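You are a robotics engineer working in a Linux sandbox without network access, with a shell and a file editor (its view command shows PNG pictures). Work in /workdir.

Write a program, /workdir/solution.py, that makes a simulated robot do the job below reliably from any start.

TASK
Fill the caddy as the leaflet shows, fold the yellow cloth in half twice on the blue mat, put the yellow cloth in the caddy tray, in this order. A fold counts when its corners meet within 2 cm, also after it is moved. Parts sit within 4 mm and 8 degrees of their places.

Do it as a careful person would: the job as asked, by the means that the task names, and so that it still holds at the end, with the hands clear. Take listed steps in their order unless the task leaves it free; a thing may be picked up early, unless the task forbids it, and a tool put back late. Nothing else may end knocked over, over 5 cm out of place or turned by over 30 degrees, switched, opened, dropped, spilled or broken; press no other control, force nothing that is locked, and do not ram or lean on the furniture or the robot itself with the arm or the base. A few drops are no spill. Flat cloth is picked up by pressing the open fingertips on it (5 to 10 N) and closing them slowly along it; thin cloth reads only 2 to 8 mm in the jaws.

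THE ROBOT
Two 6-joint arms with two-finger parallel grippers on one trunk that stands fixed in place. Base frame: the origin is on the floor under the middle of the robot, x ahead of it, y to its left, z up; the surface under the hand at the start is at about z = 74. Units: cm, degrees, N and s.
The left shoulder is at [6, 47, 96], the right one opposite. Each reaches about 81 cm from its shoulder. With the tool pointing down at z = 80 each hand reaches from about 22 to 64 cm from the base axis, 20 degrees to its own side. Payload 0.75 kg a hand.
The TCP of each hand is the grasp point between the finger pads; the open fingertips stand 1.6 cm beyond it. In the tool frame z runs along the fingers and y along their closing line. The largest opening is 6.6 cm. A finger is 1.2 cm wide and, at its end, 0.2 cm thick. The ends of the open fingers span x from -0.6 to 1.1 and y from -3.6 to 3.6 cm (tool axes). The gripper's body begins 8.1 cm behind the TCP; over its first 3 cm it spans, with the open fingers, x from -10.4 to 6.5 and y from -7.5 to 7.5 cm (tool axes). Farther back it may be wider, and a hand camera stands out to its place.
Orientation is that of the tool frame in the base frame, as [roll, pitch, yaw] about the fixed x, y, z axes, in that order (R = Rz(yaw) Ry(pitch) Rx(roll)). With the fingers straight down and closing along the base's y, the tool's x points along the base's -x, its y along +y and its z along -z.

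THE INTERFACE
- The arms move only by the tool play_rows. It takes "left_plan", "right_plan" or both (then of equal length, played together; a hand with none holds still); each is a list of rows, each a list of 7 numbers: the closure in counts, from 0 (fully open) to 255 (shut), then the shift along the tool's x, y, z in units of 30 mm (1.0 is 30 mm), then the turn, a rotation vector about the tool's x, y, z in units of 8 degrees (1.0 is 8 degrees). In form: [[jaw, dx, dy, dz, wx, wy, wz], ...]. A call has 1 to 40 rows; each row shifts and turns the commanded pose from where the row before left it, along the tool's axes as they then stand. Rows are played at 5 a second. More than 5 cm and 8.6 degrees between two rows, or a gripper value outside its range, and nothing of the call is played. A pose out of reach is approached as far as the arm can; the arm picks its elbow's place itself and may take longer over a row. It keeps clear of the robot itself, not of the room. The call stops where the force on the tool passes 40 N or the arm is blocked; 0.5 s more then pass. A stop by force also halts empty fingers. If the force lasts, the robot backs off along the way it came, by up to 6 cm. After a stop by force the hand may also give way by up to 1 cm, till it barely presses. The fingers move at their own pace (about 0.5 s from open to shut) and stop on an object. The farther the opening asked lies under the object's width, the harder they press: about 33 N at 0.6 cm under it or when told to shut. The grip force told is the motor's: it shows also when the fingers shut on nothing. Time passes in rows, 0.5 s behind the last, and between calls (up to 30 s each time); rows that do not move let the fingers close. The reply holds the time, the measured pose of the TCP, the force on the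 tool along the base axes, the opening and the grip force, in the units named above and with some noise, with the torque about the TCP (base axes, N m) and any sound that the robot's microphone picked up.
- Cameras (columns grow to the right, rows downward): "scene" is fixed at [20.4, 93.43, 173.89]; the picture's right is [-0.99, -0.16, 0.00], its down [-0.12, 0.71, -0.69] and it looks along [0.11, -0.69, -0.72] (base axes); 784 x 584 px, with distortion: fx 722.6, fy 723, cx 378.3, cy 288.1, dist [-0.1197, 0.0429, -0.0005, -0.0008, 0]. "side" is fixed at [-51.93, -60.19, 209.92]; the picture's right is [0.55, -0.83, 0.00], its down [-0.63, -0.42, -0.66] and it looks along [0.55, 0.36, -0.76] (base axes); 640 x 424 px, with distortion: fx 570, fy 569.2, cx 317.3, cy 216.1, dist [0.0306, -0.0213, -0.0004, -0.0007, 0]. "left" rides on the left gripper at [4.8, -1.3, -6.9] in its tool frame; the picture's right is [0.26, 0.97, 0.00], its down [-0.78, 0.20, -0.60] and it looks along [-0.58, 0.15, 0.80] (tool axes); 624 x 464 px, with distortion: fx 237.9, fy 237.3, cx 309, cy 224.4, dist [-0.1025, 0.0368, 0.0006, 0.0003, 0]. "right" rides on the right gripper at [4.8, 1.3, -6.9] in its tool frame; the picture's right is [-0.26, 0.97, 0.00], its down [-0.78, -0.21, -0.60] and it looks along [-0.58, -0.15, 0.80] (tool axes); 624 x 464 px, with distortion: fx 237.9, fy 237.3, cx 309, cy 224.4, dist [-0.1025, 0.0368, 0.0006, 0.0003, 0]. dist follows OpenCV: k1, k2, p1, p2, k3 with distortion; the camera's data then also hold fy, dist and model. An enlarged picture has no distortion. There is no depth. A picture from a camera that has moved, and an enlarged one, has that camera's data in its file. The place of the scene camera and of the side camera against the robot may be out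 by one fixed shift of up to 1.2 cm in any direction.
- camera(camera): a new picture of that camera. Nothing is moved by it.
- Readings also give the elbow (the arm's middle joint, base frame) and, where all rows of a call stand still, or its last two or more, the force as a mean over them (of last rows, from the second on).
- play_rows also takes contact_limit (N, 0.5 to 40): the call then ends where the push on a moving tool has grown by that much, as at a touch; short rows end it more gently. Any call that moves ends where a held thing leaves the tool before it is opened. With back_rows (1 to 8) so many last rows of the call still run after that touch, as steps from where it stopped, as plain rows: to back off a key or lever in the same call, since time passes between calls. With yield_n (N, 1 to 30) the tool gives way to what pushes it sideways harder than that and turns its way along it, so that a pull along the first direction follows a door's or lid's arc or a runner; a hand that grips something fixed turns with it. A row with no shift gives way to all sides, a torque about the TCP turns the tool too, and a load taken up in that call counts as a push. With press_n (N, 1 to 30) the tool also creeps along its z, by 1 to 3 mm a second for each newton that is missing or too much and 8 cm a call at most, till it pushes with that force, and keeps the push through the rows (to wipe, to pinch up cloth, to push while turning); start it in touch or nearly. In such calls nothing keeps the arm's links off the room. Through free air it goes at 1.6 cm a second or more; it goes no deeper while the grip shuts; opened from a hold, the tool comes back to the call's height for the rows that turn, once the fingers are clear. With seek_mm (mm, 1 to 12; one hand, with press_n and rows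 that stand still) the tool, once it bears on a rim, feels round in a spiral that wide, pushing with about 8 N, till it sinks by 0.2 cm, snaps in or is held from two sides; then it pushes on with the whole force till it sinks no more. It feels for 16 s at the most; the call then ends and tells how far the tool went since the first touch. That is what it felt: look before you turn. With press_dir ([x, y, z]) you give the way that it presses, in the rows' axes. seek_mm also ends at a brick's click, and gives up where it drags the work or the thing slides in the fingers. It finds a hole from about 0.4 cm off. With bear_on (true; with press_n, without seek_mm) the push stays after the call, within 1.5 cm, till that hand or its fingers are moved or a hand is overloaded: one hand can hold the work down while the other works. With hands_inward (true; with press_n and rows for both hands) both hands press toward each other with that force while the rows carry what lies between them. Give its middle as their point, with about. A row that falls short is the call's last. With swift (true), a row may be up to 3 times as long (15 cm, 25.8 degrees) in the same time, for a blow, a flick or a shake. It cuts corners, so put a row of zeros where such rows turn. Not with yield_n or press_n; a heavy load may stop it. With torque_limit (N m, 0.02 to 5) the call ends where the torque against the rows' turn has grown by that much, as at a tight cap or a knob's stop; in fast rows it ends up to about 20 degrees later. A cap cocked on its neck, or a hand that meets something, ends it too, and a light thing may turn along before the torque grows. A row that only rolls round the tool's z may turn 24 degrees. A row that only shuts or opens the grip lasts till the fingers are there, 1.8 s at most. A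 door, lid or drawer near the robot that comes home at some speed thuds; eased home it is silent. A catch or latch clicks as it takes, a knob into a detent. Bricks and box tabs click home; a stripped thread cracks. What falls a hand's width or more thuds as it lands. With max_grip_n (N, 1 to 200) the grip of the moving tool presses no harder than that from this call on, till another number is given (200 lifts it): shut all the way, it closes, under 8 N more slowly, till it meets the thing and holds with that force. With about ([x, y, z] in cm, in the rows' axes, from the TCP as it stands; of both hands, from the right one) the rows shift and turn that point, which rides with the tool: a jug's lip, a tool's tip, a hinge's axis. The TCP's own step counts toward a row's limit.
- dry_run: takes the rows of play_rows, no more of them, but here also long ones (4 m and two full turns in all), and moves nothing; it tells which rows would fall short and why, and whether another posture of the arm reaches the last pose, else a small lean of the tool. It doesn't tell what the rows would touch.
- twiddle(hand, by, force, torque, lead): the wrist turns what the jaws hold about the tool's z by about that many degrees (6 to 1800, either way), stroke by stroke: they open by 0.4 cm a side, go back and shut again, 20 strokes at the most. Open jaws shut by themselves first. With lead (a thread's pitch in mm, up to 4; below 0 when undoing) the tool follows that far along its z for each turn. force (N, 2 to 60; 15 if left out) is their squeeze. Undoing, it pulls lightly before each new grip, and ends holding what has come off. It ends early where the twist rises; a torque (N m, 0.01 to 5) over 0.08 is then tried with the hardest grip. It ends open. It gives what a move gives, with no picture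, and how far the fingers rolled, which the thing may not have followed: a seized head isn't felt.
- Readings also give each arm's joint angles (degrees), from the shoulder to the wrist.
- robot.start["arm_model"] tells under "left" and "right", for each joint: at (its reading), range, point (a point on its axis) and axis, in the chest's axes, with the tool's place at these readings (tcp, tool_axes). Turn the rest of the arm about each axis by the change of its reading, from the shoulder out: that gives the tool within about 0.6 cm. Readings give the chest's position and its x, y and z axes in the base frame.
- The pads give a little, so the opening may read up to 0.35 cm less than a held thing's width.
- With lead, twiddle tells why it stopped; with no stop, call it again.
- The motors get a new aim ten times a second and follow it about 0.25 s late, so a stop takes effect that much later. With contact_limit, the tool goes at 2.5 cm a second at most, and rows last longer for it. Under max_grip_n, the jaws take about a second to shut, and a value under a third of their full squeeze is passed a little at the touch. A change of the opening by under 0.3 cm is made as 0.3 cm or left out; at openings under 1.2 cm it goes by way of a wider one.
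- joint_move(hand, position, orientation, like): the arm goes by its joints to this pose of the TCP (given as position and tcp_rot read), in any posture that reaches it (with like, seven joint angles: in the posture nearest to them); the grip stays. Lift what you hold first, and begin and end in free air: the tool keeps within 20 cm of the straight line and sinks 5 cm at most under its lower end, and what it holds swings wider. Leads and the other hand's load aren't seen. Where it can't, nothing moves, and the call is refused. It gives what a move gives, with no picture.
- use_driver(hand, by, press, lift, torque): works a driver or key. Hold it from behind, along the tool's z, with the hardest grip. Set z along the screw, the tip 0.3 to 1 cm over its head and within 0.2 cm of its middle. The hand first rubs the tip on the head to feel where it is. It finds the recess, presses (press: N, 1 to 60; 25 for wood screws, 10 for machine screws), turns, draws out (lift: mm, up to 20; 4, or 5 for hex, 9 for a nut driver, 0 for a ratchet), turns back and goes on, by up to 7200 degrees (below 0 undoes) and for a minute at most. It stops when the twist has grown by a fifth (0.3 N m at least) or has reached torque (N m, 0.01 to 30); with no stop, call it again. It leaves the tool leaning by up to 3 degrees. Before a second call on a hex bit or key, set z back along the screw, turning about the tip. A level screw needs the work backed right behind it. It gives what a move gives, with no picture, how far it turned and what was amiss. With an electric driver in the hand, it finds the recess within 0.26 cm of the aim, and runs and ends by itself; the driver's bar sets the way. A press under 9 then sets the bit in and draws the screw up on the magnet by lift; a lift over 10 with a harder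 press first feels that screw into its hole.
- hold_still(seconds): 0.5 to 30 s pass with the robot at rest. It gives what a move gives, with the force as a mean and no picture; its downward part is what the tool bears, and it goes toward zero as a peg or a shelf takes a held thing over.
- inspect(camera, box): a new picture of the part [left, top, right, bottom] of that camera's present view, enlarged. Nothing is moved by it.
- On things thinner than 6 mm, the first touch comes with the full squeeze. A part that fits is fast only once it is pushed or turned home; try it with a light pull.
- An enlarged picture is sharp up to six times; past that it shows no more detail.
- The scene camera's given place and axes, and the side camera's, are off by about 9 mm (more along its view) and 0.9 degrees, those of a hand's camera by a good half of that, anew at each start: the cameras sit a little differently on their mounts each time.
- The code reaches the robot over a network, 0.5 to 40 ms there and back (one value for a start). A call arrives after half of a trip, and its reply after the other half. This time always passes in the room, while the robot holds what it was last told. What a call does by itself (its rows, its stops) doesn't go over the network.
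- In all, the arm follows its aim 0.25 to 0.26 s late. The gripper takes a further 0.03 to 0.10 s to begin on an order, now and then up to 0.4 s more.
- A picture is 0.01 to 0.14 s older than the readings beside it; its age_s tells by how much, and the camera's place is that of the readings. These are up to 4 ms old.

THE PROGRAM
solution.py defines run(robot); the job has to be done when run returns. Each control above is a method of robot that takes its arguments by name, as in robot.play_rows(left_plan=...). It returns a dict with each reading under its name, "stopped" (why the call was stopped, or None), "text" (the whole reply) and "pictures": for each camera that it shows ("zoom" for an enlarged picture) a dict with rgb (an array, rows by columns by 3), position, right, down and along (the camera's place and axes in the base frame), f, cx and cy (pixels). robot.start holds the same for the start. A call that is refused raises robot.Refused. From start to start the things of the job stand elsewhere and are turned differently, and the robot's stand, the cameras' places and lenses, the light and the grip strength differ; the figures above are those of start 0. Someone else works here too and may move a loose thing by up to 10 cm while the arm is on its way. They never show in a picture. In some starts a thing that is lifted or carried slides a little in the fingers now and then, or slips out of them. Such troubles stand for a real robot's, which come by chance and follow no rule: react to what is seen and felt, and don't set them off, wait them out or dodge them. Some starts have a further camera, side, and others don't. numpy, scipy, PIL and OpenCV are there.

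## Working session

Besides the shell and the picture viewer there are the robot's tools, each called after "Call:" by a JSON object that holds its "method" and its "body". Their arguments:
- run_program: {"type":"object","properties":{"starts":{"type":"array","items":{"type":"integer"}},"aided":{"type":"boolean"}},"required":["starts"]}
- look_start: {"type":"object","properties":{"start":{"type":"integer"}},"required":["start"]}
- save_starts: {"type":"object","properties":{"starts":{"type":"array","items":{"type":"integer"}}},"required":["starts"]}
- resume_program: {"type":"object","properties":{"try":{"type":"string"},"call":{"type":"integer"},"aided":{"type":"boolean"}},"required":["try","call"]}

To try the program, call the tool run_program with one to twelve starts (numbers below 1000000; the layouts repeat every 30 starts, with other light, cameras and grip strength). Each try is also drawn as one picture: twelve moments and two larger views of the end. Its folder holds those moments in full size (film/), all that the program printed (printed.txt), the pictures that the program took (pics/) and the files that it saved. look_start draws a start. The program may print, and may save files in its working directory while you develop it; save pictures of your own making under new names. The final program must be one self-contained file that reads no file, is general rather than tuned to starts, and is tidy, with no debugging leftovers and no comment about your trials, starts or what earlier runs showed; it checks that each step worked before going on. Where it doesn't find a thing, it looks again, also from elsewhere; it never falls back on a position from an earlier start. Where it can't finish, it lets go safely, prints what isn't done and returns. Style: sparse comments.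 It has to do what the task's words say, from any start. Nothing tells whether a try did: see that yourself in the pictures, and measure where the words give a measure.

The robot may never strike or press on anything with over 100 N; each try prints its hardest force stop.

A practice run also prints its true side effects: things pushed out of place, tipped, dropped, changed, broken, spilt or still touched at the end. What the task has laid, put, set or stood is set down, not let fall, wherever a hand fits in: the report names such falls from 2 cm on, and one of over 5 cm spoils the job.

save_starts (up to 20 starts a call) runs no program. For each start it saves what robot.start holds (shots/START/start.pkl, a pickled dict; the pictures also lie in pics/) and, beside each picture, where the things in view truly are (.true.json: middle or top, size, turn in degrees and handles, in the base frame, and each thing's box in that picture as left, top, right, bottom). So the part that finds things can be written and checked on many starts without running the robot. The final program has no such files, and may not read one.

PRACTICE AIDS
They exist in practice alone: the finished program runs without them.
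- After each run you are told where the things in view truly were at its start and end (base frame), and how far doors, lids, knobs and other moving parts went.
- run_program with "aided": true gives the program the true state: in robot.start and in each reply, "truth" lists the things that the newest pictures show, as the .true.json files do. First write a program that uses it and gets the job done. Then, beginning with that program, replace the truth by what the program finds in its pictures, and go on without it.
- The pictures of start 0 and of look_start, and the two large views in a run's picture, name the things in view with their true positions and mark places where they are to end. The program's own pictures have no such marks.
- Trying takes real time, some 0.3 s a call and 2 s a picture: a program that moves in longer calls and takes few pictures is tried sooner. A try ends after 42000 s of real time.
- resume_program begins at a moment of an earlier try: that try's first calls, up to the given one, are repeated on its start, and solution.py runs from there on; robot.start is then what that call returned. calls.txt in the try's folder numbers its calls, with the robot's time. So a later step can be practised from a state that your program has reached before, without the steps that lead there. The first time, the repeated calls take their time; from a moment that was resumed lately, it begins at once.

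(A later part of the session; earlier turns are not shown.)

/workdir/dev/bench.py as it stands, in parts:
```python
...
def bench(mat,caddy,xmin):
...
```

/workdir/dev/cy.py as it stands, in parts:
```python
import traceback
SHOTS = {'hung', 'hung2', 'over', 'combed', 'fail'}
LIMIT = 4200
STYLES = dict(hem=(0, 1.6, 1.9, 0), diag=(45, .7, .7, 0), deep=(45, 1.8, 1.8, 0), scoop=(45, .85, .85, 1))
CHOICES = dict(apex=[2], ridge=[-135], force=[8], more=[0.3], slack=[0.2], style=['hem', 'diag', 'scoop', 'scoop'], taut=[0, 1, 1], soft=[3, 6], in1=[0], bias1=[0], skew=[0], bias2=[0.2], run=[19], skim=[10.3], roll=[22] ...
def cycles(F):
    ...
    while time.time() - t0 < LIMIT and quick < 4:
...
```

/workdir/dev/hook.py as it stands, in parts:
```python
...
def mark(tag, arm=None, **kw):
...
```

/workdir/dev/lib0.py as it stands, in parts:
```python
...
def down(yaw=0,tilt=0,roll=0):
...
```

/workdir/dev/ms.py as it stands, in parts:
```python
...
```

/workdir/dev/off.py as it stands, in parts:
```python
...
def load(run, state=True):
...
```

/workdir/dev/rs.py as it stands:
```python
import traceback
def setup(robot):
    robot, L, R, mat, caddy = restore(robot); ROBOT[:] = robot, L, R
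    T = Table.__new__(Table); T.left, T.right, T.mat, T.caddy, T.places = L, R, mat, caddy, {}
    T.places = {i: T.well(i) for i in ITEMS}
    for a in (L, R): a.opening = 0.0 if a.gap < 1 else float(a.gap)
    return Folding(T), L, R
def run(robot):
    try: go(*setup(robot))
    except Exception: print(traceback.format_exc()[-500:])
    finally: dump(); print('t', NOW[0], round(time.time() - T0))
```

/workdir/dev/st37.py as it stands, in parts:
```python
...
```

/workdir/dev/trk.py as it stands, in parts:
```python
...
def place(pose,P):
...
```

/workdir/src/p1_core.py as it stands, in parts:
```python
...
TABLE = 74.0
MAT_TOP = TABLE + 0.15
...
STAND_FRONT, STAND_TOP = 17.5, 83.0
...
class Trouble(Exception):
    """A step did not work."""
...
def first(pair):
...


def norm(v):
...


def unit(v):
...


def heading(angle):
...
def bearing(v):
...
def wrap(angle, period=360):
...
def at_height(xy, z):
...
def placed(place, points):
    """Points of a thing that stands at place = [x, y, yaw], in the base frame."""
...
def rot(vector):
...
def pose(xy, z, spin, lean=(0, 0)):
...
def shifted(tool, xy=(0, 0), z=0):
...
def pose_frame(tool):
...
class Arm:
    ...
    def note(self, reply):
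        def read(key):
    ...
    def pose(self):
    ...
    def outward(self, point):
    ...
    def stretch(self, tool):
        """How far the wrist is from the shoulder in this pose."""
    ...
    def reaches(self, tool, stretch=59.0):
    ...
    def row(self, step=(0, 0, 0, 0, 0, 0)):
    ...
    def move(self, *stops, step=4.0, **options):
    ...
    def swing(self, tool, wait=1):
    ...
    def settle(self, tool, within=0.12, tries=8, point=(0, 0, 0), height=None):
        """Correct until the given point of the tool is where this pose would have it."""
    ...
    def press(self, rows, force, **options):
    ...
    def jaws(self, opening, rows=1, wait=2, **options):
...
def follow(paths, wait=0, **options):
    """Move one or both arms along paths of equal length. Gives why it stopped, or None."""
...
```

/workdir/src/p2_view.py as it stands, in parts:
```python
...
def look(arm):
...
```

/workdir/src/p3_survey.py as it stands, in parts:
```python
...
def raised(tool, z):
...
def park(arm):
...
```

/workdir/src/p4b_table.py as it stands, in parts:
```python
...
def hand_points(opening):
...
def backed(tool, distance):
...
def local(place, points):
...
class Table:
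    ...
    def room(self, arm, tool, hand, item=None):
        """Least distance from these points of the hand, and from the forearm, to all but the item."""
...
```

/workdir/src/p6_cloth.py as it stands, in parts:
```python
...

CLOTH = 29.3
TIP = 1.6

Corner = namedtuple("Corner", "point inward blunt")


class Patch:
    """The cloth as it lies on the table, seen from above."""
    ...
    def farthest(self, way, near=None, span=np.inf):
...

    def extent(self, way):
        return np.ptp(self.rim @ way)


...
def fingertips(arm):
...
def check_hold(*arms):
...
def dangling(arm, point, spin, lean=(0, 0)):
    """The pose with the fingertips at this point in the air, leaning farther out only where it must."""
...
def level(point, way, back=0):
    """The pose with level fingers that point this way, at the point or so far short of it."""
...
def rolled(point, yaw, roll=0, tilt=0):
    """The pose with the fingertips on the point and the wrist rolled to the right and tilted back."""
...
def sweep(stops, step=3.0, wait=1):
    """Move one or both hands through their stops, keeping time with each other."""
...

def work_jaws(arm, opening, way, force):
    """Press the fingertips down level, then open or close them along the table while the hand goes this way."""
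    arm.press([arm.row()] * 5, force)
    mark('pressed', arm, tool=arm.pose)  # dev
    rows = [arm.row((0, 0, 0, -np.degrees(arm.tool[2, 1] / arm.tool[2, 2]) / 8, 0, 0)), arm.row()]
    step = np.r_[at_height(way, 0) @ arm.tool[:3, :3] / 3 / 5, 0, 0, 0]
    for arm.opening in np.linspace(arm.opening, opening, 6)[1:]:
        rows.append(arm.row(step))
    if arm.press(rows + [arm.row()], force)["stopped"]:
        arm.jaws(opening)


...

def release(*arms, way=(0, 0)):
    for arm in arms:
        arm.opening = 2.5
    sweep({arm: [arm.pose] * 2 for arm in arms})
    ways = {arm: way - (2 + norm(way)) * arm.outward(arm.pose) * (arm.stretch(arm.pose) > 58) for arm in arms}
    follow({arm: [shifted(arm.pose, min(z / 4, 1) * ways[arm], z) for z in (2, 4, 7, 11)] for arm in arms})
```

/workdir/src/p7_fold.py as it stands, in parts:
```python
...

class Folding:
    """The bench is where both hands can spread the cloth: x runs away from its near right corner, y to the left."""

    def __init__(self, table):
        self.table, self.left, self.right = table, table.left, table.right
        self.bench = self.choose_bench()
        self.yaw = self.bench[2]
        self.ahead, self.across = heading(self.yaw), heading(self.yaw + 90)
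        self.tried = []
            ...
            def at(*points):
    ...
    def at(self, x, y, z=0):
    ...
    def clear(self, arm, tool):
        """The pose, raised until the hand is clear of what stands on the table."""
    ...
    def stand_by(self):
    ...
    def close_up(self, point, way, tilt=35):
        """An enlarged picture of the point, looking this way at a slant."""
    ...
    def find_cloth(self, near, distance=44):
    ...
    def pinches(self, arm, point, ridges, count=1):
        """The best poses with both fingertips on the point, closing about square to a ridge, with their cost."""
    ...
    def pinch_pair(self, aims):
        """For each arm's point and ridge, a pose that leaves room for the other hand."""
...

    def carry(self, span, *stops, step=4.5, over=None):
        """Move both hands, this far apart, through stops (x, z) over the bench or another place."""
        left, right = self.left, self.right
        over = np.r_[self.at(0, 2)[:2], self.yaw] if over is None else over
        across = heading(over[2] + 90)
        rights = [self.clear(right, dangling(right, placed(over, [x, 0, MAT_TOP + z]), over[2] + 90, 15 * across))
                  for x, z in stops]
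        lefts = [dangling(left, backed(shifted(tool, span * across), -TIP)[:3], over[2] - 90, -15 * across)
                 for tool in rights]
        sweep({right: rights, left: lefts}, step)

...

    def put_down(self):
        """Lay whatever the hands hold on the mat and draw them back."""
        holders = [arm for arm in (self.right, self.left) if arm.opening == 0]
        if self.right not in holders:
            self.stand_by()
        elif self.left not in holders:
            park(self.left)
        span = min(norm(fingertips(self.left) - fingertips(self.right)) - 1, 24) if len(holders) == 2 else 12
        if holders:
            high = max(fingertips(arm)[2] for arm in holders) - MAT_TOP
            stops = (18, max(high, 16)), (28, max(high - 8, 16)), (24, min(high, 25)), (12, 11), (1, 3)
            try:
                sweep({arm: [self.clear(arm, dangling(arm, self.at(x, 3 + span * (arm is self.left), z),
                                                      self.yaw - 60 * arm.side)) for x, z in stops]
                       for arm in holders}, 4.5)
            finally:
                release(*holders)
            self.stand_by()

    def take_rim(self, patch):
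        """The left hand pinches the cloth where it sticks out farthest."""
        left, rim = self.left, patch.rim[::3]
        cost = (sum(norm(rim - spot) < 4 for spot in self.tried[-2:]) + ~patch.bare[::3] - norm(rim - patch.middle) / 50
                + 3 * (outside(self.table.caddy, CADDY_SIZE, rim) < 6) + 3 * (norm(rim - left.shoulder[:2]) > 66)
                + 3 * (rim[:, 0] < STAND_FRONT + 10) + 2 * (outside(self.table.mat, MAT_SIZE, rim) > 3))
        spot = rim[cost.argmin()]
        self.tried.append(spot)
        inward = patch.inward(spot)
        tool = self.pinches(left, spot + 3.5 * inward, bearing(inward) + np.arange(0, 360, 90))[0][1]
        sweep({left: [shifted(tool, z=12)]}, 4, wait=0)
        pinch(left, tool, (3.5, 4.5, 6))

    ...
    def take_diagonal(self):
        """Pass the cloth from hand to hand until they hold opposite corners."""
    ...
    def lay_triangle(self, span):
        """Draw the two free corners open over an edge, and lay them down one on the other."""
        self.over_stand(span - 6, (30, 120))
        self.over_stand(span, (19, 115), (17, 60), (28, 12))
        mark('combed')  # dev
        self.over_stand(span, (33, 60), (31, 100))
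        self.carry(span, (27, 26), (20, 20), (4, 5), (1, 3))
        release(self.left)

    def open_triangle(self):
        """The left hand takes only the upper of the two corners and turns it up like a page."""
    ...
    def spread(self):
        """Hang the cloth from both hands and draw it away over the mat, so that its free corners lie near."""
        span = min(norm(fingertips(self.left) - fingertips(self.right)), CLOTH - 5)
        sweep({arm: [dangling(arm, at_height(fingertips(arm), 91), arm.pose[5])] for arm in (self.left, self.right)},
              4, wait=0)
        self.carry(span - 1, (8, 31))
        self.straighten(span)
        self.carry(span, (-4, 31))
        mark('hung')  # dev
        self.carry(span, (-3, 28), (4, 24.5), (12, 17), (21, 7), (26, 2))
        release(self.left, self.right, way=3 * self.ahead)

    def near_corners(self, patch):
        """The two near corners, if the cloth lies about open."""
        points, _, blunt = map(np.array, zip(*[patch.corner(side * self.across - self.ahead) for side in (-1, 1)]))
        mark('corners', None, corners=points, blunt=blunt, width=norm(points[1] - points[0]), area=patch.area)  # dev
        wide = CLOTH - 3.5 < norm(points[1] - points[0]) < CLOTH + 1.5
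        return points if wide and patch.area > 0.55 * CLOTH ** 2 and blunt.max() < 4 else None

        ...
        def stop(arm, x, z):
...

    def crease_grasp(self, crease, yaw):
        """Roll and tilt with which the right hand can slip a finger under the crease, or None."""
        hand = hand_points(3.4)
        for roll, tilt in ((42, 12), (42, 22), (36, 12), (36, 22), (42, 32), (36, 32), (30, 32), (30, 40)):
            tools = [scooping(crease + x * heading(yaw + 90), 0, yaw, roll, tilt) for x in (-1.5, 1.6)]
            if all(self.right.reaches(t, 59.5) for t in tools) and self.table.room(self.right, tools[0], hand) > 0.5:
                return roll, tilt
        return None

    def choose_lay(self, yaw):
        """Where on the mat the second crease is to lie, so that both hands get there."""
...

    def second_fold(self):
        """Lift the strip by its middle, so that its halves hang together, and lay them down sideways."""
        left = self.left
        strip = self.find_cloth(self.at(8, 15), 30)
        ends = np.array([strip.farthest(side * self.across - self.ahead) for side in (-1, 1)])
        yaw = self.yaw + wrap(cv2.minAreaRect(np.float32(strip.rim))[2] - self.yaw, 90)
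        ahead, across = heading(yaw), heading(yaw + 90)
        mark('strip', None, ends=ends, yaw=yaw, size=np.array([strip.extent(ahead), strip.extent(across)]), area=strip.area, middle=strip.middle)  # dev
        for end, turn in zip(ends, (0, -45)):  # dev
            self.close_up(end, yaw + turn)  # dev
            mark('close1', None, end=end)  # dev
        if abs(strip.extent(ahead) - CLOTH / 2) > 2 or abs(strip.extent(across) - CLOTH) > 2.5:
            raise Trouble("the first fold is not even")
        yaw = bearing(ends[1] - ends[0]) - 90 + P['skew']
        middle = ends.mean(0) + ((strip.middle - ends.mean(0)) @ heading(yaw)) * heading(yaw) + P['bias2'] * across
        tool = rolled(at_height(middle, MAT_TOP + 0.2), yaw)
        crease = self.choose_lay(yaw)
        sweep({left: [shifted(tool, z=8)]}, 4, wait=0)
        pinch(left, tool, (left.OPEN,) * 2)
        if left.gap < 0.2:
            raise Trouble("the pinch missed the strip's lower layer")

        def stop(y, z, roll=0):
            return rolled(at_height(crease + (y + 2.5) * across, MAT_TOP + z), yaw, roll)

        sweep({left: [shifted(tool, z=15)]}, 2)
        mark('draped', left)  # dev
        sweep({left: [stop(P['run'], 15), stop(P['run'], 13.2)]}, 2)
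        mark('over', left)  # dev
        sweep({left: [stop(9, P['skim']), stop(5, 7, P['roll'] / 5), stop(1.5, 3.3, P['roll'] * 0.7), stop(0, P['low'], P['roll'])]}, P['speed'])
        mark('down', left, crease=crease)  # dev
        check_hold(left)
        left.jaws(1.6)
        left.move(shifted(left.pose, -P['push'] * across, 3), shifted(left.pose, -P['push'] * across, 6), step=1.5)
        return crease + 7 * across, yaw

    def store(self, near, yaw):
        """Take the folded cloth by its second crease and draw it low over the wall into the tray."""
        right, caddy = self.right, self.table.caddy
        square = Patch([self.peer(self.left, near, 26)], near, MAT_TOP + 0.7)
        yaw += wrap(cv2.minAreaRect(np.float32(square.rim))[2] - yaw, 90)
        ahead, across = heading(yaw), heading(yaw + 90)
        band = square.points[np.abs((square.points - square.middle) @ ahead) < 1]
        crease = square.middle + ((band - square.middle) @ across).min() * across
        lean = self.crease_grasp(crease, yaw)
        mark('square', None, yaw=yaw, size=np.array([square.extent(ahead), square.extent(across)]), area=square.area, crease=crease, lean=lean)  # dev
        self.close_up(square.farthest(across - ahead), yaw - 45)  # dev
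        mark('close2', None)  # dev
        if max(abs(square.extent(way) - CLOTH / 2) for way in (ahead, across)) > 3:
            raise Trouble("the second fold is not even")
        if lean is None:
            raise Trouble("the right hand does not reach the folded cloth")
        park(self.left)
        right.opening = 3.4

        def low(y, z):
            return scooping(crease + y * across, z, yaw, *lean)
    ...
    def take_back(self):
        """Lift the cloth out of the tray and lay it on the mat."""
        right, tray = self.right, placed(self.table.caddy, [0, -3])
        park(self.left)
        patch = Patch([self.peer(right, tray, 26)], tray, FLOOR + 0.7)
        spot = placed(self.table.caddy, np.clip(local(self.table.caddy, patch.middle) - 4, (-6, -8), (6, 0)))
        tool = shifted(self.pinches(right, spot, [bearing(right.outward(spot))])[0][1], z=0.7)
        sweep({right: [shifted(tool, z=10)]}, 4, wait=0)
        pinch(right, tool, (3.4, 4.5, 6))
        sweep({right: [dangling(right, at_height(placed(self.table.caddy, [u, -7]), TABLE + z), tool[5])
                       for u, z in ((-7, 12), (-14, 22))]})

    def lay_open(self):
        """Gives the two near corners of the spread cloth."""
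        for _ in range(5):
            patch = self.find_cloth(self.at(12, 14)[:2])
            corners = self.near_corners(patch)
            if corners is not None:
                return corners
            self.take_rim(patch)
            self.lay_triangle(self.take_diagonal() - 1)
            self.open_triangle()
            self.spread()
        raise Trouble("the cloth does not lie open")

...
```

Call:
{"method": "resume_program", "body": {"try": "057_start37", "call": 369, "aided": true}}

```text
start 37: the program ran to its end; ended at 630 s after 64 calls; force stops 0; side effects: none; picture: runs/063_start37/film.png
truly, at the start (base frame, cm): air duster middle [34.0, -14.0, 79.9], turned -58.0 degrees; putty pot middle [36.6, -29.4, 76.8], turned -135.0 degrees; screen spray middle [39.1, -37.9, 79.3], turned 152.0 degrees; swab tube middle [52.3, -32.7, 78.0], turned -28.0 degrees; keyboard brush middle [37.3, -21.6, 77.8], turned -156.0 degrees; yellow cloth middle [47.0, 25.1, 76.0], its own corners [[37.2, 23.8, 75.2], [43.2, 21.0, 74.3], [56.1, 19.1, 74.3], [46.5, 38.0, 74.4]], 23% lying open; blue mat top [42.7, 18.0, 74.2], turned -77.0 degrees; caddy tray top [52.8, -15.6, 74.4], turned -77.0 degrees; caddy middle [55.7, -14.9, 75.5], turned -77.0 degrees
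truly, at the end (base frame, cm): air duster middle [62.9, -6.4, 80.3], turned -65.0 degrees; putty pot middle [64.0, -11.8, 77.2], turned -75.0 degrees; screen spray middle [64.8, -16.6, 79.7], turned -141.0 degrees; swab tube middle [65.6, -20.7, 78.4], turned 45.0 degrees; keyboard brush middle [66.4, -24.5, 78.2], turned -103.0 degrees; yellow cloth middle [39.1, 12.5, 74.5], its own corners [[28.8, 25.7, 74.5], [34.8, -2.7, 75.2], [35.7, -3.4, 75.0], [31.0, 25.8, 74.9]], 51% lying open; blue mat top [42.7, 18.0, 74.2], turned -77.0 degrees; caddy tray top [51.3, -17.5, 74.4], turned -79.0 degrees; caddy middle [54.3, -16.9, 75.5], turned -79.0 degrees; fan carton middle [29.5, 49.3, 75.2], turned -70.0 degrees; paste carton middle [41.1, 52.5, 75.1], turned 7.0 degrees; leaflet middle [80.4, 21.8, 87.3], turned -81.0 degrees
truly, parts that move: white spares box right back ear turns from 90 (shut) to 0 (open) degrees: 0 at the start, 0 to 0 on the way, 0 at the end; white spares box right lid wing turns from 90 (shut) to 0 (open) degrees: 0 at the start, 0 to 0 on the way, 0 at the end; white spares box right side turns from 90 (shut) to 0 (open) degrees: 0 at the start, 0 to 0 on the way, 0 at the end; white spares box right front ear turns from 90 (shut) to 0 (open) degrees: -0 at the start, -0 to -0 on the way, -0 at the end; white spares box inner wall turns from 90 (shut) to 0 (open) degrees: 0 at the start, 0 to 0 on the way, 0 at the end; white spares box wall top turns from 90 (shut) to 0 (open) degrees: -0 at the start, -0 to -0 on the way, -0 at the end
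t 630.0 194
```

```bash
cd /workdir; python3 dev/ms.py 063 '.*' | sed 's/ L \[.*//'; python3 dev/tg.py 063 'pulled|before|after|flat|shut|hung|combed|laid|strip' 4
```

```text
37.0 start v0 c [[57.4,29.1,74.3],[57.2,2.7,75.7],[37.6,-3.7,74.3],[28.6,24.7,74.7]]
37.0 pulled v1 o=95.0 tz=76.3 f=[8.8,12.2,6.5] c [[57.3,29.8,74.3],[60.3,1.3,74.3],[34.9,-5.6,74.1],[29.3,22.8,74.7]]
37.0 before v3 c [[57.3,29.8,74.3],[60.3,1.3,74.3],[34.9,-5.6,74.1],[29.3,22.8,74.7]]
37.0 thumbed v4 c [[57.2,29.8,74.3],[62.2,1.2,74.2],[34.9,-5.6,74.1],[29.3,22.8,74.7]]
37.0 after v6 c [[57.4,29.6,74.3],[60.8,0.7,74.2],[34.7,-5.5,74.1],[29.3,22.9,74.7]]
37.0 before v8 c [[57.4,29.6,74.3],[60.8,0.7,74.2],[34.7,-5.5,74.1],[29.3,22.9,74.7]]
37.0 thumbed v9 c [[57.4,29.6,74.3],[60.8,0.7,74.2],[34.7,-5.5,74.1],[29.6,22.8,74.9]]
37.0 after v11 c [[57.4,29.6,74.3],[60.8,0.7,74.2],[34.7,-5.5,74.1],[29.5,22.9,74.7]]
37.0 flat v12 o=93.0 tz=75.7 c [[57.4,29.6,74.3],[60.8,0.7,74.2],[34.7,-5.5,74.1],[29.5,22.9,74.7]]
37.0 pressed v13 c [[57.4,29.6,74.3],[61.0,0.7,74.2],[34.5,-5.5,74.2],[29.5,23.0,74.7]]
37.0 shut v14 g=[6.8,2.6] c [[56.1,29.7,74.3],[59.6,0.5,74.2],[37.2,-5.2,74.1],[31.1,23.7,74.7]]
37.0 hung v16 g=[2.4,2.6] c [[42.8,27.9,76.4],[46.6,-0.3,74.3],[44.6,-2.4,77.0],[42.3,26.8,79.0]]
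37.0 combed v18 c [[22.0,12.3,79.9],[20.5,-13.3,83.2],[22.4,-16.6,85.7],[21.8,12.7,82.9]]
37.0 laid v19 c [[28.8,25.7,74.4],[35.5,-2.7,75.2],[36.4,-3.3,75.0],[31.1,25.8,74.8]]
37.0 strip v20 o=51.0 tz=76.1 c [[28.8,25.7,74.5],[34.8,-2.7,75.2],[35.7,-3.4,75.0],[31.0,25.8,74.9]]
11
```

View /workdir/view/a.png

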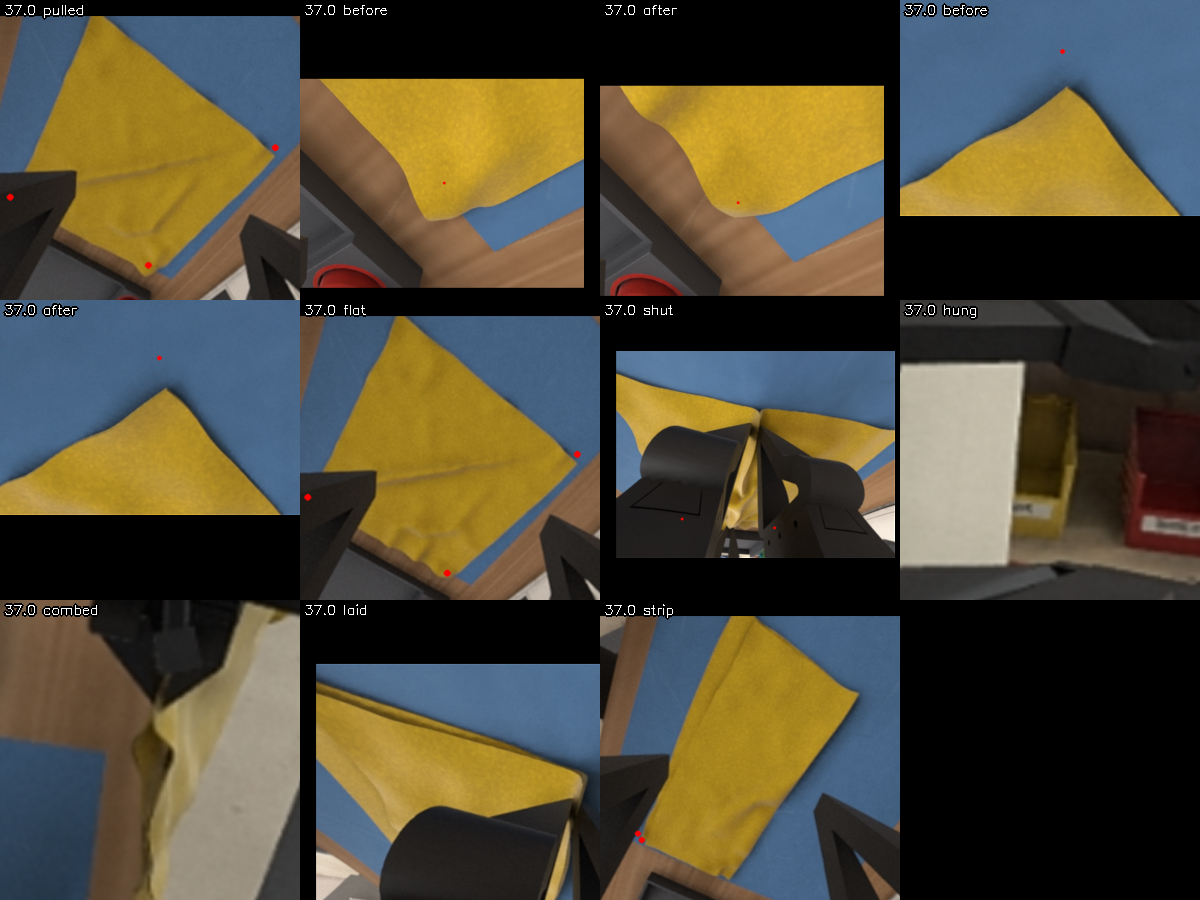

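```bash
cd /workdir; python3 - <<'E'
import pickle,glob,numpy as np
np.set_printoptions(precision=1,suppress=True,linewidth=200)
for run in sorted(glob.glob('runs/057_*')):
    D=pickle.load(open(run+'/log.pkl','rb')); M=[m for m in D['marks'] if m['tag']=='hover' and m['blunt']<1 and m['corner'][1]<D['state']['bench'][1]+15]
    f=lambda m:(m['corner']-m['c'][np.linalg.norm(m['c'][:,:2]-m['corner'],axis=1).argmin(),:2])
    print(run[-2:],*['%d L%s R%s'%(np.linalg.norm(m['c'][:,:2]-m['corner'],axis=1).argmin(),f(m),f(m)+m['moved']) for m in M[:4]])
print(str(D['start']['arm_model']['left'])[:900])
E
sed -n 1,203p src/p3_survey.py
```

```text
30 1 L[0.6 0.7] R[0.6 0.7] 2 L[0.3 0.6] R[0.2 0.7] 1 L[0.8 0.7] R[0.5 0.8] 3 L[0.4 0.6] R[0.4 0.7]
31
32 3 L[1.2 0.2] R[1.  0.3] 0 L[ 1.  -0.2] R[ 0.8 -0.3] 0 L[1.2 0.3] R[1.  0.3] 2 L[1.1 0.1] R[0.8 0.2]
33 1 L[-0.2 -0.1] R[-0.3 -0.1] 2 L[-0.5  0.1] R[-0.5 -0.2]
36 2 L[ 0.  -0.4] R[ 0.2 -0.4] 3 L[-0.1 -0.6] R[-0.1 -0.5] 2 L[0.4 0.4] R[0.4 0.4]
37 2 L[ 0.7 -0.2] R[ 0.6 -0.4] 2 L[ 0.9 -0.4] R[ 0.7 -0.2] 3 L[ 0.1 -0.2] R[ 0.3 -0.5] 2 L[-0.4 -0.6] R[-0.6 -0.6]
40
41 2 L[0.8 0.4] R[1.  0.6]
43 1 L[-0.   0.2] R[-0.   0.1] 3 L[-0.2  0.4] R[-0.3  0.9] 3 L[-0.1  0.4] R[-0.3  0.5]
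44 0 L[0.4 0.1] R[0.4 0.1] 0 L[0.4 0.3] R[0.3 0.4] 0 L[0.6 0.3] R[0.5 0.3] 0 L[0.7 0.5] R[0.5 0.5]
45 1 L[-0.8 -0.3] R[-0.9 -0.3] 1 L[-0.9 -0.3] R[-1.1 -0.5] 1 L[-1.  -0.2] R[-1.3 -0.2] 2 L[-0.5 -0.8] R[-0.6 -0.8]
47 0 L[0.5 0. ] R[0.4 0.2] 1 L[ 0.9 -0.2] R[ 0.7 -0. ] 1 L[1.  0.2] R[0.9 0.1]
{'at': [59.94, 12.8, 0.0, 73.31, 0.06, 94.57, 59.91], 'range': [[-175.0, 175.0], [-104.0, 70.0], [0.0, 0.0], [2.0, 178.0], [-175.0, 175.0], [-105.0, 126.0], [-175.0, 175.0]], 'point': [[6.0, 47.0, -4.81], [6.0, 47.0, 0.0], [6.0, 47.0, 0.0], [12.24, 36.22, 27.94], [22.23, 18.95, 29.29], [27.23, 10.32, 29.97], [27.15, 10.42, 19.5]], 'axis': [[0.0, 0.0, -1.0], [0.8655, 0.5008, 0.0], [0.0, 0.0, 0.0], [0.8655, 0.5008, 0.0], [-0.4997, 0.8636, -0.0678], [0.8656, 0.5008, -0.0011], [0.0069, -0.0097, 0.9999]], 'slides': [False, False, False, False, False, False, False], 'tcp': [27.1, 10.51, 10.0], 'tool_axes': [[-1.0, -0.0001, 0.0061], [0.0, 1.0, 0.0097], [-0.0061, 0.0097, -0.9999]]}

# ---------------------------------------------------------------- mat, caddy and calibration

Marks = namedtuple("Marks", "view thing points rays normals")


def balance_colours(views):
    """Take the camera's colour cast from the way it shows the mat."""
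    blues = np.concatenate([view.raw[view.mask("blue")] for view in views])
    if len(blues) > 8000:
        views[0].arm.balance = MAT_COLOUR / np.median(blues, 0)


def find_rectangle(views, colour, size, yaws, near=(50, 0), span=75):
    """Rough place of the rectangle of this size that has this colour inside and wood around it."""
    votes = [(view, 1.0 * view.mask(colour) - view.mask("wood")) for view in views]
    best = size.prod() / 3, None
    for yaw in yaws:
        spots = placed(np.r_[near, yaw], grid((0, 0), span, 1.0))
        vote = np.clip(sum(sample(m, v.project(at_height(spots, TABLE))) for v, m in votes), -1, 1)
        inner, outer = (cv2.boxFilter(vote, -1, tuple(int(s) + band for s in size), normalize=False)
                        for band in (0, 6))
        score = 2 * inner - outer
        if score.max() > best[0]:
            best = score.max(), np.r_[spots.reshape(-1, 2)[score.argmax()], yaw]
    return best[1]


def border(size):
    """Points round a rectangle, with their outward directions."""
    corners = size / 2 * [[-1, -1], [1, -1], [1, 1], [-1, 1]]
    sides = [np.linspace(a, b, 42)[1:-1] for a, b in zip(corners, np.roll(corners, -1, 0))]
    return np.concatenate(sides), np.repeat([-90, 0, 90, 180], 40)


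def edge_marks(view, thing, colour, place, points, outward, span):
    """Where the colour gives way to wood, sought within span pixels of these points."""
    outward, expected = heading(place[2] + outward), placed(place, points)
    pixels = view.project(expected)
    normals = unit(left_of(view.project(expected + 0.01 * at_height(left_of(outward), 0)) - pixels))
    steps = np.arange(-span - 5, span + 5.1, 0.5)
    lines = pixels[:, None] + steps[:, None] * normals[:, None]
    inside, wood = (np.roll(ndimage.uniform_filter1d(sample(view.mask(name), lines), 5), shift, 1)
                    for name, shift in ((colour, 7), ("wood", -7)))
    between = (inside * wood > 0.9) & (np.abs(steps) <= span)
    rise = np.maximum(np.gradient(sample(view.tint("orange"), lines), axis=1), 1e-3)
    peak = steps[(rise * between).argmax(1)]
    offset = np.average(steps + 0 * rise, 1, rise ** 2 * (np.abs(steps - peak[:, None]) <= 2.5))
    found = between.any(1)
    return Marks(view, thing, points[found], view.rays(pixels + offset[:, None] * normals)[found], normals[found])


def mat_marks(view, mat, span):
    points, outward = border(MAT_SIZE)
    return edge_marks(view, "mat", "blue", mat, at_height(points, MAT_TOP), outward, span)


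def wall_marks(view, caddy, span):
    points, outward = border(CADDY_SIZE)
    faces_camera = ((view.frame[:2, 3] - placed(caddy, points)) * heading(caddy[2] + outward)).sum(1) > 0
    heights = np.where(faces_camera, TABLE, np.where(points[:, 1] > WELL_ROW - 3, RIM, WALL_TOP))
    return edge_marks(view, "caddy", "dark", caddy, at_height(points, heights), outward, span)


def ring(item, count=16):
    return at_height([item.well, WELL_ROW] + (item.width / 2 + 0.3) * heading(np.arange(count) * 360 / count), RIM)


def find_caddy(view):
    """Rough place of the caddy from the row of coloured rims round its wells, or None."""
    cell = 0.2
    spots = grid(view.on_level(view.size * [0.5, 0.25], RIM), 36, cell)
    pixels, answers = view.project(at_height(spots, RIM)), []
    for item in ITEMS:
        tint = sample(view.tint(item.colour), pixels)
        offsets = np.round((ring(item)[:, :2] - [item.well, WELL_ROW]) / cell).astype(int)
        around = np.sort([np.roll(tint, -o[::-1], (0, 1)) for o in offsets], 0)[3]
        answer = np.clip((around - cv2.dilate(tint, disc(item.width / 4 / cell)) - 4) / 20, 0, 1)
        answers.append(cv2.GaussianBlur(cv2.dilate(answer, disc(3)), (0, 0), 1.5))
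    best = 2.3, None
    for yaw in np.arange(-180, 0, 1.5):
        offsets = placed(np.array([0, 0, yaw]), [[item.well, 0] for item in ITEMS]) / cell
        score = sum(np.roll(a, -np.round(o[::-1]).astype(int), (0, 1)) for a, o in zip(answers, offsets))
        if score.max() > best[0]:
            best = score.max(), np.r_[spots.reshape(-1, 2)[score.argmax()] - WELL_ROW * heading(yaw + 90), yaw]
    if best[1] is None or len(rim_marks(view, best[1], 12).points) < 2 * 4:
        return None
    return best[1]


def rim_marks(view, caddy, span, items=ITEMS):
    """Middles of the rims that show whole, sought within span pixels of where they are expected."""
    points, found = [], []
    shifts = grid((0, 0), span, span / 24).reshape(-1, 1, 2)
    for item in items:
        outline = view.project(placed(caddy, ring(item, 24)))
        if not view.shows(outline).all() or np.linalg.eigvalsh(np.cov(outline.T))[0] < 6:
            continue
        tint = view.tint(item.colour)
        hole = sample(tint, 0.4 * outline + 0.6 * outline.mean(0) + shifts).mean(1, keepdims=True)
        contrast = sample(tint, outline + shifts) - hole
        score = np.sqrt(np.maximum(contrast, 0)).mean(1)
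        best = contrast[score.argmax()]
        if best.min() > max(6, 0.3 * np.median(best)):
            shift = np.average(shifts[:, 0], 0, np.maximum(score - 0.9 * score.max(), 0))
            if np.abs(shift).max() < 0.85 * span:
                points.append([item.well, WELL_ROW, RIM])
                found.append(view.project(placed(caddy, points[-1])) + shift)
    points, found = np.reshape(points, (-1, 3)), np.reshape(found, (-1, 2))
    return Marks(view, "caddy", points.repeat(2, 0), view.rays(found).repeat(2, 0),
                 np.tile(2.5 * np.eye(2), (len(points), 1)))


def mark_misfit(points, cameras, rays, normals):
    """Distance of the marks from where they were seen, in units of about a pixel."""
    local = np.einsum("ni,nij->nj", points - cameras[:, :3, 3], cameras[:, :3, :3])
    return 240 * ((local[:, :2] / local[:, 2:] - rays[:, :2]) * normals).sum(1)


def track_caddy(view, caddy):
    """The caddy's place, measured anew near the given one, or None."""
    camera = view.frame
    for span in (12, 4):
        marks = wall_marks(view, caddy, span), rim_marks(view, caddy, span)
        points, rays, normals = (np.concatenate(part) for part in list(zip(*marks))[2:])
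        if len(points) < 25:
            return None

        def misfit(place):
            return mark_misfit(placed(place, points), camera[None].repeat(len(points), 0), rays, normals)

        caddy, covariance = robust_fit(misfit, caddy, caddy, (1, 1, 3), 0.4)
    return caddy if np.median(np.abs(misfit(caddy))) < 1 and np.trace(covariance) < 0.1 else None


class Survey:
    """Fits the places of mat and caddy together with the errors of both arms and their cameras."""

    # distance, spin, lean outward, lean sideways
    STANCES = ((42, 0, 0, 0), (34, 65, -5, 0), (28, 60, 25, 25), (28, -25, 15, 30), (40, 0, 50, 0),
               (28, 25, 15, -30), (28, -60, 25, -25), (34, -65, -5, 0), (26, 0, -15, 0), (26, 0, 30, 0))

    def __init__(self, arms):
        self.arms, self.views, self.marks = arms, [], []
        self.mat = self.caddy = None

    def tour(self, arm, sights):
        for index, (distance, spin, out, aside) in enumerate(self.STANCES):
            sight = sights()[index % len(sights())]
            ahead = arm.outward(sight)
            stance = facing(at_height(sight, TABLE), distance, bearing(ahead) + spin,
                            out * ahead + aside * left_of(ahead))
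            stance[2] = max(stance[2], CLEAR)
            arm.move(within_reach(arm, stance), wait=1)
            self.add(look(arm))

    def add(self, view):
        self.views.append(view)
        balance_colours([seen for seen in self.views if seen.arm is view.arm])
        self.marks.append(mat_marks(view, self.mat, 35))
        self.fit()
        if self.caddy is None:
            self.caddy = find_caddy(view)
        if self.caddy is not None:
            self.marks.append(rim_marks(view, self.caddy, 14))
            self.fit()

    def refine(self):
        self.marks = [mat_marks(view, self.mat, 4) for view in self.views]
        if self.caddy is not None:
            self.marks += [find(view, self.caddy, 5) for view in self.views for find in (rim_marks, wall_marks)]
        return self.fit()

    def fit(self):
        groups = []
        for number, arm in enumerate(self.arms):
            for thing in ("mat", "caddy"):
                marks = [m for m in self.marks if m.view.arm is arm and m.thing == thing and len(m.points)]
                if marks:
                    groups.append((number, thing, np.array([m.view.joints for m in marks]),
                                   np.array([m.view.reading for m in marks]),
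                                   np.repeat(range(len(marks)), [len(m.points) for m in marks]),
                                   *(np.concatenate(part) for part in list(zip(*marks))[2:])))
        if not groups:
            return np.inf

        def misfit(x):
            places, errors = {"mat": x[:3], "caddy": x[3:6]}, x[6:].reshape(2, -1)
            return np.concatenate([
                mark_misfit(placed(places[thing], points),
                            self.arms[number].camera(joints, readings, errors[number])[index], rays, normals)
                for number, thing, joints, readings, index, points, rays, normals in groups])

        places = np.r_[self.mat, np.zeros(3) if self.caddy is None else self.caddy]
        errors = np.concatenate([arm.error for arm in self.arms])
        x, _ = robust_fit(misfit, np.r_[places, errors], np.r_[places, 0 * errors],
                          np.r_[[10] * 6, Arm.ERROR_SPREAD, Arm.ERROR_SPREAD], 0.4)
        self.mat, self.caddy = x[:3], None if self.caddy is None else x[3:6]
        for arm, error in zip(self.arms, x[6:].reshape(2, -1)):
            arm.error = error
        return np.median(np.abs(misfit(x)))
```

```bash
cd /workdir && cp src/p7_fold.py dev/p7_layfold.txt && cp src/p6_cloth.py dev/p6_layfold.txt && cat dev/ed.py && python3 - <<'E'
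import re
p='src/p6_cloth.py'; s=open(p).read()
s=s.replace("CLOTH = 29.3","CLOTH = 29.5")
s=s.replace('''Corner = namedtuple("Corner", "point inward blunt")
''','''Corner = namedtuple("Corner", "point inward blunt")
# Its corners go round from the near right by the far right; tips are the rim's nearest points to them.
Outline = namedtuple("Outline", "corners tips sides yaw")
''')
s=s.replace('''    def extent(self, way):
        return np.ptp(self.rim @ way)
''','''    def outline(self, yaw):
        """The four straight sides that fit the rim."""
        yaw += wrap(cv2.minAreaRect(np.float32(self.rim))[2] - yaw, 90)
        ends, lines = [self.farthest(heading(yaw + turn)) for turn in (-135, -45, 45, 135, -135)], []
        for start, end in zip(ends, ends[1:]):
            along, aside = local(np.r_[(start + end) / 2, bearing(end - start)], self.rim).T
            side = self.rim[(np.abs(along) < 0.4 * norm(end - start)) & (aside < 4)]
            line = cv2.fitLine(np.float32([start, *side, end]), cv2.DIST_HUBER, 0.3, 0.01, 0.01)[:, 0]
            lines.append(np.cross([*line[2:], 1], [*line[:2], 0]))
        corners = np.cross(np.roll(lines, 1, 0), lines)
        corners = corners[:, :2] / np.maximum(corners[:, 2:], 0.01)
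        tips = np.array([self.rim[norm(self.rim - corner).argmin()] for corner in corners])
        return Outline(corners, tips, norm(np.roll(corners, -1, 0) - corners), yaw)
''')
a=s.index('def work_jaws'); b=s.index('def release')
s=s[:a]+'''def press(plans, force):
    """Play rows with the fingertips pressed down. Two hands must be tilted alike."""
    arm = next(iter(plans))
    reply = arm.robot.play_rows(**{f"{hand.name}_plan": rows for hand, rows in plans.items()},
                                press_n=force, press_dir=[float(part) for part in -arm.tool[2, :3]])
    for arm in plans:
        arm.note(reply)
    if reply["stopped"] and "left the tool" not in reply["stopped"]:
        raise Trouble("a hand was stopped on the cloth")


def stroke(arm, way, opening, count):
    """Rows that take the hand this way along the table while its jaws go to the opening."""
    step, rows = np.r_[at_height(way, 0) @ arm.tool[:3, :3] / 3 / count, 0, 0, 0], []
    for arm.opening in np.linspace(arm.opening, opening, count + 1)[1:]:
        rows.append(arm.row(step))
    return rows + [arm.row()]


def rocking(arm, angle):
    return [arm.row((0, 0, 0, angle / 8, 0, 0)), arm.row()]


def slope(arm):
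    """By how many degrees the fingertips are out of level."""
    return np.degrees(-arm.tool[2, 1] / arm.tool[2, 2])


def touch(tools, opening, force):
    for arm in tools:
        arm.opening = opening
    sweep({arm: [shifted(tool, z=1.5)] for arm, tool in tools.items()})
    for arm, tool in tools.items():
        arm.settle(shifted(tool, z=0.6), 0.2, 3, height=0.4)
    press({arm: [arm.row()] * 5 for arm in tools}, force)


def pinch(tools, openings):
    """Pinch up cloth, from ever wider openings until it holds. A narrow one takes only the top layer."""
    for opening in openings:
        touch(tools, opening, P['force'])
        mark('pressed', next(iter(tools)), aim=np.array([backed(t, -TIP)[:2] for t in tools.values()]))  # dev
        press({arm: rocking(arm, slope(arm)) + stroke(arm, (0, 0), 0, 6) for arm in tools}, P['force'])
        follow({arm: [shifted(arm.pose, z=z) for z in (0, 0.7, 1.4, 2.2)] for arm in tools}, wait=1)
        mark('pinched', next(iter(tools)), opening=opening, gap=[10 * arm.gap for arm in tools])  # dev
        if all(arm.gap > 0.11 for arm in tools):
            return
    for arm in tools:
        arm.jaws(opening)
    raise Trouble("a hand does not get hold of the cloth")


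'''+s[b:]
open(p,'w').write(s)

p='src/p7_fold.py'; s=open(p).read()
s=s.replace("pinch(left, tool, ","pinch({left: tool}, ").replace("pinch(right, tool, ","pinch({right: tool}, ")
a=s.index('    def carry('); b=s.index('    def put_down')
s=s[:a]+'''    def alike(self, aims):
        """For each arm's points and spin, its pose on the first of them. Both are tilted alike, as little as will do."""
        for tilt in range(6, 47, 2):
            tools = {arm: [backed(pose(point, MAT_TOP, spin, tilt * heading(spin)), TIP) for point in points]
                     for arm, (points, spin) in aims.items()}
            if all(arm.reaches(tool, 57.5 + tilt / 18) and self.table.room(arm, tool, hand_points(4.5)) > 0.5
                   for arm in tools for tool in tools[arm]):
                return {arm: poses[0] for arm, poses in tools.items()}
        raise Trouble("the hands do not both reach the cloth")

    def approach(self, tools):
        """Bring the hands over these poses, the left one first."""
        left, right = self.left, self.right
        if left in tools:
            sweep({left: [raised(left.pose, TABLE + 8), shifted(tools[left], z=7)]}, 4, wait=0)
        else:
            park(left)
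        if right in tools:
            right.swing(shifted(tools[right], -8 * right.outward(tools[right]), 13))
            sweep({right: [shifted(tools[right], z=7)]}, wait=0)

    def carry(self, span, *stops, step=4.5, lean=15, over=None):
        """Move both hands, this far apart, through stops (x, z) over the bench or another place."""
        left, right = self.left, self.right
        over = np.r_[self.at(0, min((CLOTH - span) / 2, 3))[:2], self.yaw] if over is None else over
        across = heading(over[2] + 90)
        rights = [self.clear(right, dangling(right, placed(over, [x, 0, MAT_TOP + z]), over[2] + 90, lean * across))
                  for x, z in stops]
        lefts = [dangling(left, backed(shifted(tool, span * across), -TIP)[:3], over[2] - 90, -lean * across)
                 for tool in rights]
        sweep({right: rights, left: lefts}, step)

    def over_stand(self, span, *stops, lean=15):
        """Carry through stops (distance, elevation) from the front edge of the robot's own stand."""
        stops = [(0, STAND_TOP - MAT_TOP) + distance * heading(180 - elevation) for distance, elevation in stops]
        self.carry(span, *stops, lean=lean, over=np.array([STAND_FRONT, -span / 2, 0]))

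    def straighten(self, span, hang, lean=15):
        """A hanging edge keeps the curl of lying and would tuck under. Bending it over an edge takes that out."""
        self.over_stand(span, *bending(hang), lean=lean)

'''+s[b:]
s=s.replace("self.carry(span, (27, 26), (20, 20), (4, 5), (1, 3))","self.carry(span, (27, 26), (20, 20), (4, 5), (1, 3), over=np.r_[self.at(0, 2)[:2], self.yaw])")
s=s.replace("        self.straighten(span)\n","        self.straighten(span, 19.3)\n")
s=s.replace('''class Folding:''','''def bending(hang):
    """Distances and elevations from an edge that bend a cloth over it this far below the grip."""
    free = np.hypot(hang + 3, 9), 90 + bearing(np.array([hang + 3, 9]))
    return [free, *[(hang, elevation) for elevation in (90, 65, 40, 20, 40, 65, 90)], free]


class Folding:''')
a=s.index('    def near_corners('); b=s.index('    def crease_grasp')
s=s[:a]+'''    def stretch(self, outline):
        """Press on two opposite corners and draw them apart, to their places on the bench."""
        starts, ends = outline.corners[[0, 2]], np.array([self.at(0.3, 0.3), self.at(CLOTH - 0.3, CLOTH - 0.3)])[:, :2]
        depths = (norm(outline.tips[[0, 2]] - starts) + 4.5) * [1, -1]
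        starts, ends = (pair + np.outer(depths, unit(pair[1] - pair[0])) for pair in (starts, ends))
        arms = self.right, self.left
        tools = self.alike({arm: (way, bearing(arm.outward(way[1]))) for arm, *way in zip(arms, starts, ends)})
        self.approach(tools)
        touch(tools, 1.3, 3)
        count = int(norm(ends - starts).max() / 0.8) + 1
        press({arm: stroke(arm, way, 1.3, count) for arm, way in zip(arms, ends - starts)}, 3)
        mark('pulled', None, ways=ends - starts, force=np.array([arm.force for arm in arms]))  # dev
        follow({arm: [shifted(arm.pose, z=z) for z in (2, 5)] for arm in arms})

    def smooth(self, tip, way):
        """One fingertip holds the cloth while the other strokes its corner out and presses it."""
        options = []
        for arm in (self.left, self.right):
            with suppress(Trouble):
                cost, tool = self.pinches(arm, tip - 2 * way, bearing(way) + np.array([90, -90]))[0]
                options.append((cost + 3 * (arm is self.right), arm, tool))
        if options:
            _, arm, tool = min(options, key=first)
            side = np.sign(pose_frame(tool)[:2, 1] @ way)
            way = side * unit(pose_frame(tool)[:2, 1])
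            tools = {arm: shifted(tool, -2.6 * way)}
            self.approach(tools)
            touch(tools, 1.3, 4)
            press({arm: rocking(arm, slope(arm) - 3 * side) + stroke(arm, 2.6 * way, arm.OPEN, 6)
                   + rocking(arm, 4.5 * side)}, 4)
            arm.move(shifted(arm.pose, z=4))
            self.stand_by()

    def turn_over(self, outline):
        """Scoop up the near corners and spread the cloth anew. What was tucked under then lies on top."""
        aims = {}
        for arm, tip, turn in ((self.right, outline.tips[0], 45), (self.left, outline.tips[3], -45)):
            aims[arm] = tip + P['scoop'] * heading(outline.yaw + turn), [outline.yaw + 3 * turn, outline.yaw - turn][:1]
        tools = self.pinch_pair(aims)
        self.approach(tools)
        for arm, tool in tools.items():
            tip = Patch([look(arm)], tool).farthest(heading(outline.yaw + 135 * arm.side), aims[arm][0], 5)
            moved = tip - outline.tips[0 if arm is self.right else 3]
            mark('hover', None, moved=moved)  # dev
            pinch({arm: shifted(tool, moved * (arm is self.left))}, (5, 6.6))
        self.spread()

    def first_fold(self, outline):
        """Lift the cloth by both ends of its middle line, so that its halves hang together, and lay them down."""
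        left, right = self.left, self.right
        ends = (outline.corners[[0, 3]] + outline.corners[[1, 2]]) / 2
        across = unit(ends[1] - ends[0])
        tools = self.alike({right: ([ends[0] + 3 * across], bearing(across)),
                            left: ([ends[1] - 3 * across], bearing(-across))})
        self.approach(tools)
        pinch(tools, [P['open1']])
        sweep({arm: [shifted(tool, z=15) for tool in [tools[arm]]] for arm in tools}, 2)
        mark('hung1', left)  # dev
        span, lean = norm(fingertips(left) - fingertips(right)), norm(tools[right][3:5])
        self.straighten(span, 7.5, lean)
        self.carry(span, (-2, 16), (0, 13), (5, 10), (11, 4), (15, 1.5), step=3, lean=lean)
        check_hold(left, right)
        release(left, right, way=3 * self.ahead)

'''+s[b:]
a=s.index('    def second_fold('); b=s.index('        def stop(y, z, roll=0)')
s=s[:a]+'''    def second_fold(self):
        """Lift the strip by its middle, so that its halves hang together, and lay them down sideways."""
        left = self.left
        strip = self.find_cloth(self.at(8, 15), 30).outline(self.yaw)
        mark('strip', None, sides=strip.sides, lack=norm(strip.tips - strip.corners), corners=strip.corners)  # dev
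        for end, turn in zip(strip.corners[[0, 3]], (0, -45)):  # dev
            self.close_up(end, self.yaw + turn)  # dev
            mark('close1', None, end=end)  # dev
        if np.abs(strip.sides - [CLOTH / 2, CLOTH] * 2).max() > 2.5:
            raise Trouble("the first fold is not even")
        ends = (strip.corners[[0, 1]] + strip.corners[[3, 2]]) / 2
        yaw = bearing(strip.corners[2] - strip.corners[1]) - 90
        across = heading(yaw + 90)
        tool = rolled(at_height(ends[0] + P['along'] * (ends[1] - ends[0]), MAT_TOP + 0.2), yaw)
        crease = self.choose_lay(yaw)
        self.approach({left: tool})
        pinch({left: tool}, [P['open2']] * 2)
        if left.gap < 0.2:
            raise Trouble("the pinch missed the strip's lower layer")

'''+s[b:]
s=s.replace('''        mark('draped', left)  # dev
''','''        mark('draped', left)  # dev
        sweep({left: [rolled([STAND_FRONT, 15, STAND_TOP] + distance * rot([0, elevation, 0]) @ [-1, 0, 0], 83)
                      for distance, elevation in bending(P['hang2'])]})
        mark('combed2', left)  # dev
''')
s=s.replace('''        yaw += wrap(cv2.minAreaRect(np.float32(square.rim))[2] - yaw, 90)
        ahead, across''','''        outline = square.outline(yaw)
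        yaw = outline.yaw
        ahead, across''')
s=s.replace("size=np.array([square.extent(ahead), square.extent(across)])","sides=outline.sides")
s=s.replace("max(abs(square.extent(way) - CLOTH / 2) for way in (ahead, across)) > 3","np.abs(outline.sides - CLOTH / 2).max() > 3")
a=s.index('    def lay_open(')
s=s[:a]+'''    def measure(self, tag):
        """The cloth as it lies, and its outline if it is about open."""
        patch = self.find_cloth(self.at(13, 14)[:2])
        outline = patch.outline(self.yaw)
        mark(tag, None, sides=outline.sides, lack=norm(outline.tips - outline.corners), area=patch.area / 8.7, corners=outline.corners)  # dev
        about_open = (patch.area > 0.62 * CLOTH ** 2 and norm(outline.tips - outline.corners).max() < 8
                      and np.abs(outline.sides - CLOTH).max() < 9)
        return patch, outline if about_open else None

    def lay_flat(self):
        """Gives the outline of the cloth once it lies quite flat on the bench."""
        patch, outline = self.measure('found')
        if not outline:
            self.take_rim(patch)
            self.lay_triangle(self.take_diagonal() - 1)
            self.open_triangle()
            self.spread()
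            outline = self.measure('spread')[1]
        for count in range(3):
            if outline:
                self.stretch(outline)
                outline = self.measure('stretched')[1]
            if outline:
                for corner, tip in zip(outline.corners, outline.tips):
                    if norm(corner - tip) > P['lack']:
                        self.smooth(tip, unit(corner - outline.corners.mean(0)))
                outline = self.measure('smoothed')[1]
            if not outline:
                break
            if norm(outline.tips - outline.corners).max() < P['flat'] and np.abs(outline.sides - CLOTH).max() < 1.3:
                return outline
            self.turn_over(outline)
            outline = self.measure('turned')[1]
        raise Trouble("the cloth does not lie flat")

    def fold_and_store(self):
        self.first_fold(self.lay_flat())
        self.store(*self.second_fold())
'''
open(p,'w').write(s)
p='dev/cy.py'; s=open(p).read()
s=re.sub(r"STYLES = .*\n","",s)
s=re.sub(r"CHOICES = .*\n","CHOICES = dict(apex=[2], ridge=[-135], force=[8], scoop=[1.0], open1=[4.5], open2=[6.6], along=[.5], hang2=[6.5], lack=[.5], flat=[.9], run=[17], skim=[10.3], roll=[22], low=[1.8], speed=[3], push=[3], deep=[1.4])\n",s)
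open(p,'w').write(s)
E
grep -n "\.press(" src/*.py
cat > /tmp/x.py <<'E'
def go(F, L, R):
    P.update({k: v[0] for k, v in CHOICES.items()}); F.fold_and_store()
E
dev/mk.sh dev/st37.py dev/rs.py dev/cy.py dev/ex.py /tmp/x.py
```

```text
def ed(f,*pairs):
    f='/workdir/'+f; s=open(f).read()
    for a,b in zip(pairs[::2],pairs[1::2]):
        if isinstance(a,tuple):
            i=s.index(a[0]); j=s.index(a[1],i) if a[1] else len(s); s=s[:i]+b+s[j:]
        else:
            assert s.count(a)==1,(s.count(a),a); s=s.replace(a,b)
    open(f,'w').write(s)
src/p5_caddy.py:193:        arm.press([arm.row()] * 8, 2)
src/p5_caddy.py:224:                arm.press([arm.row()] * 25, 2)
```

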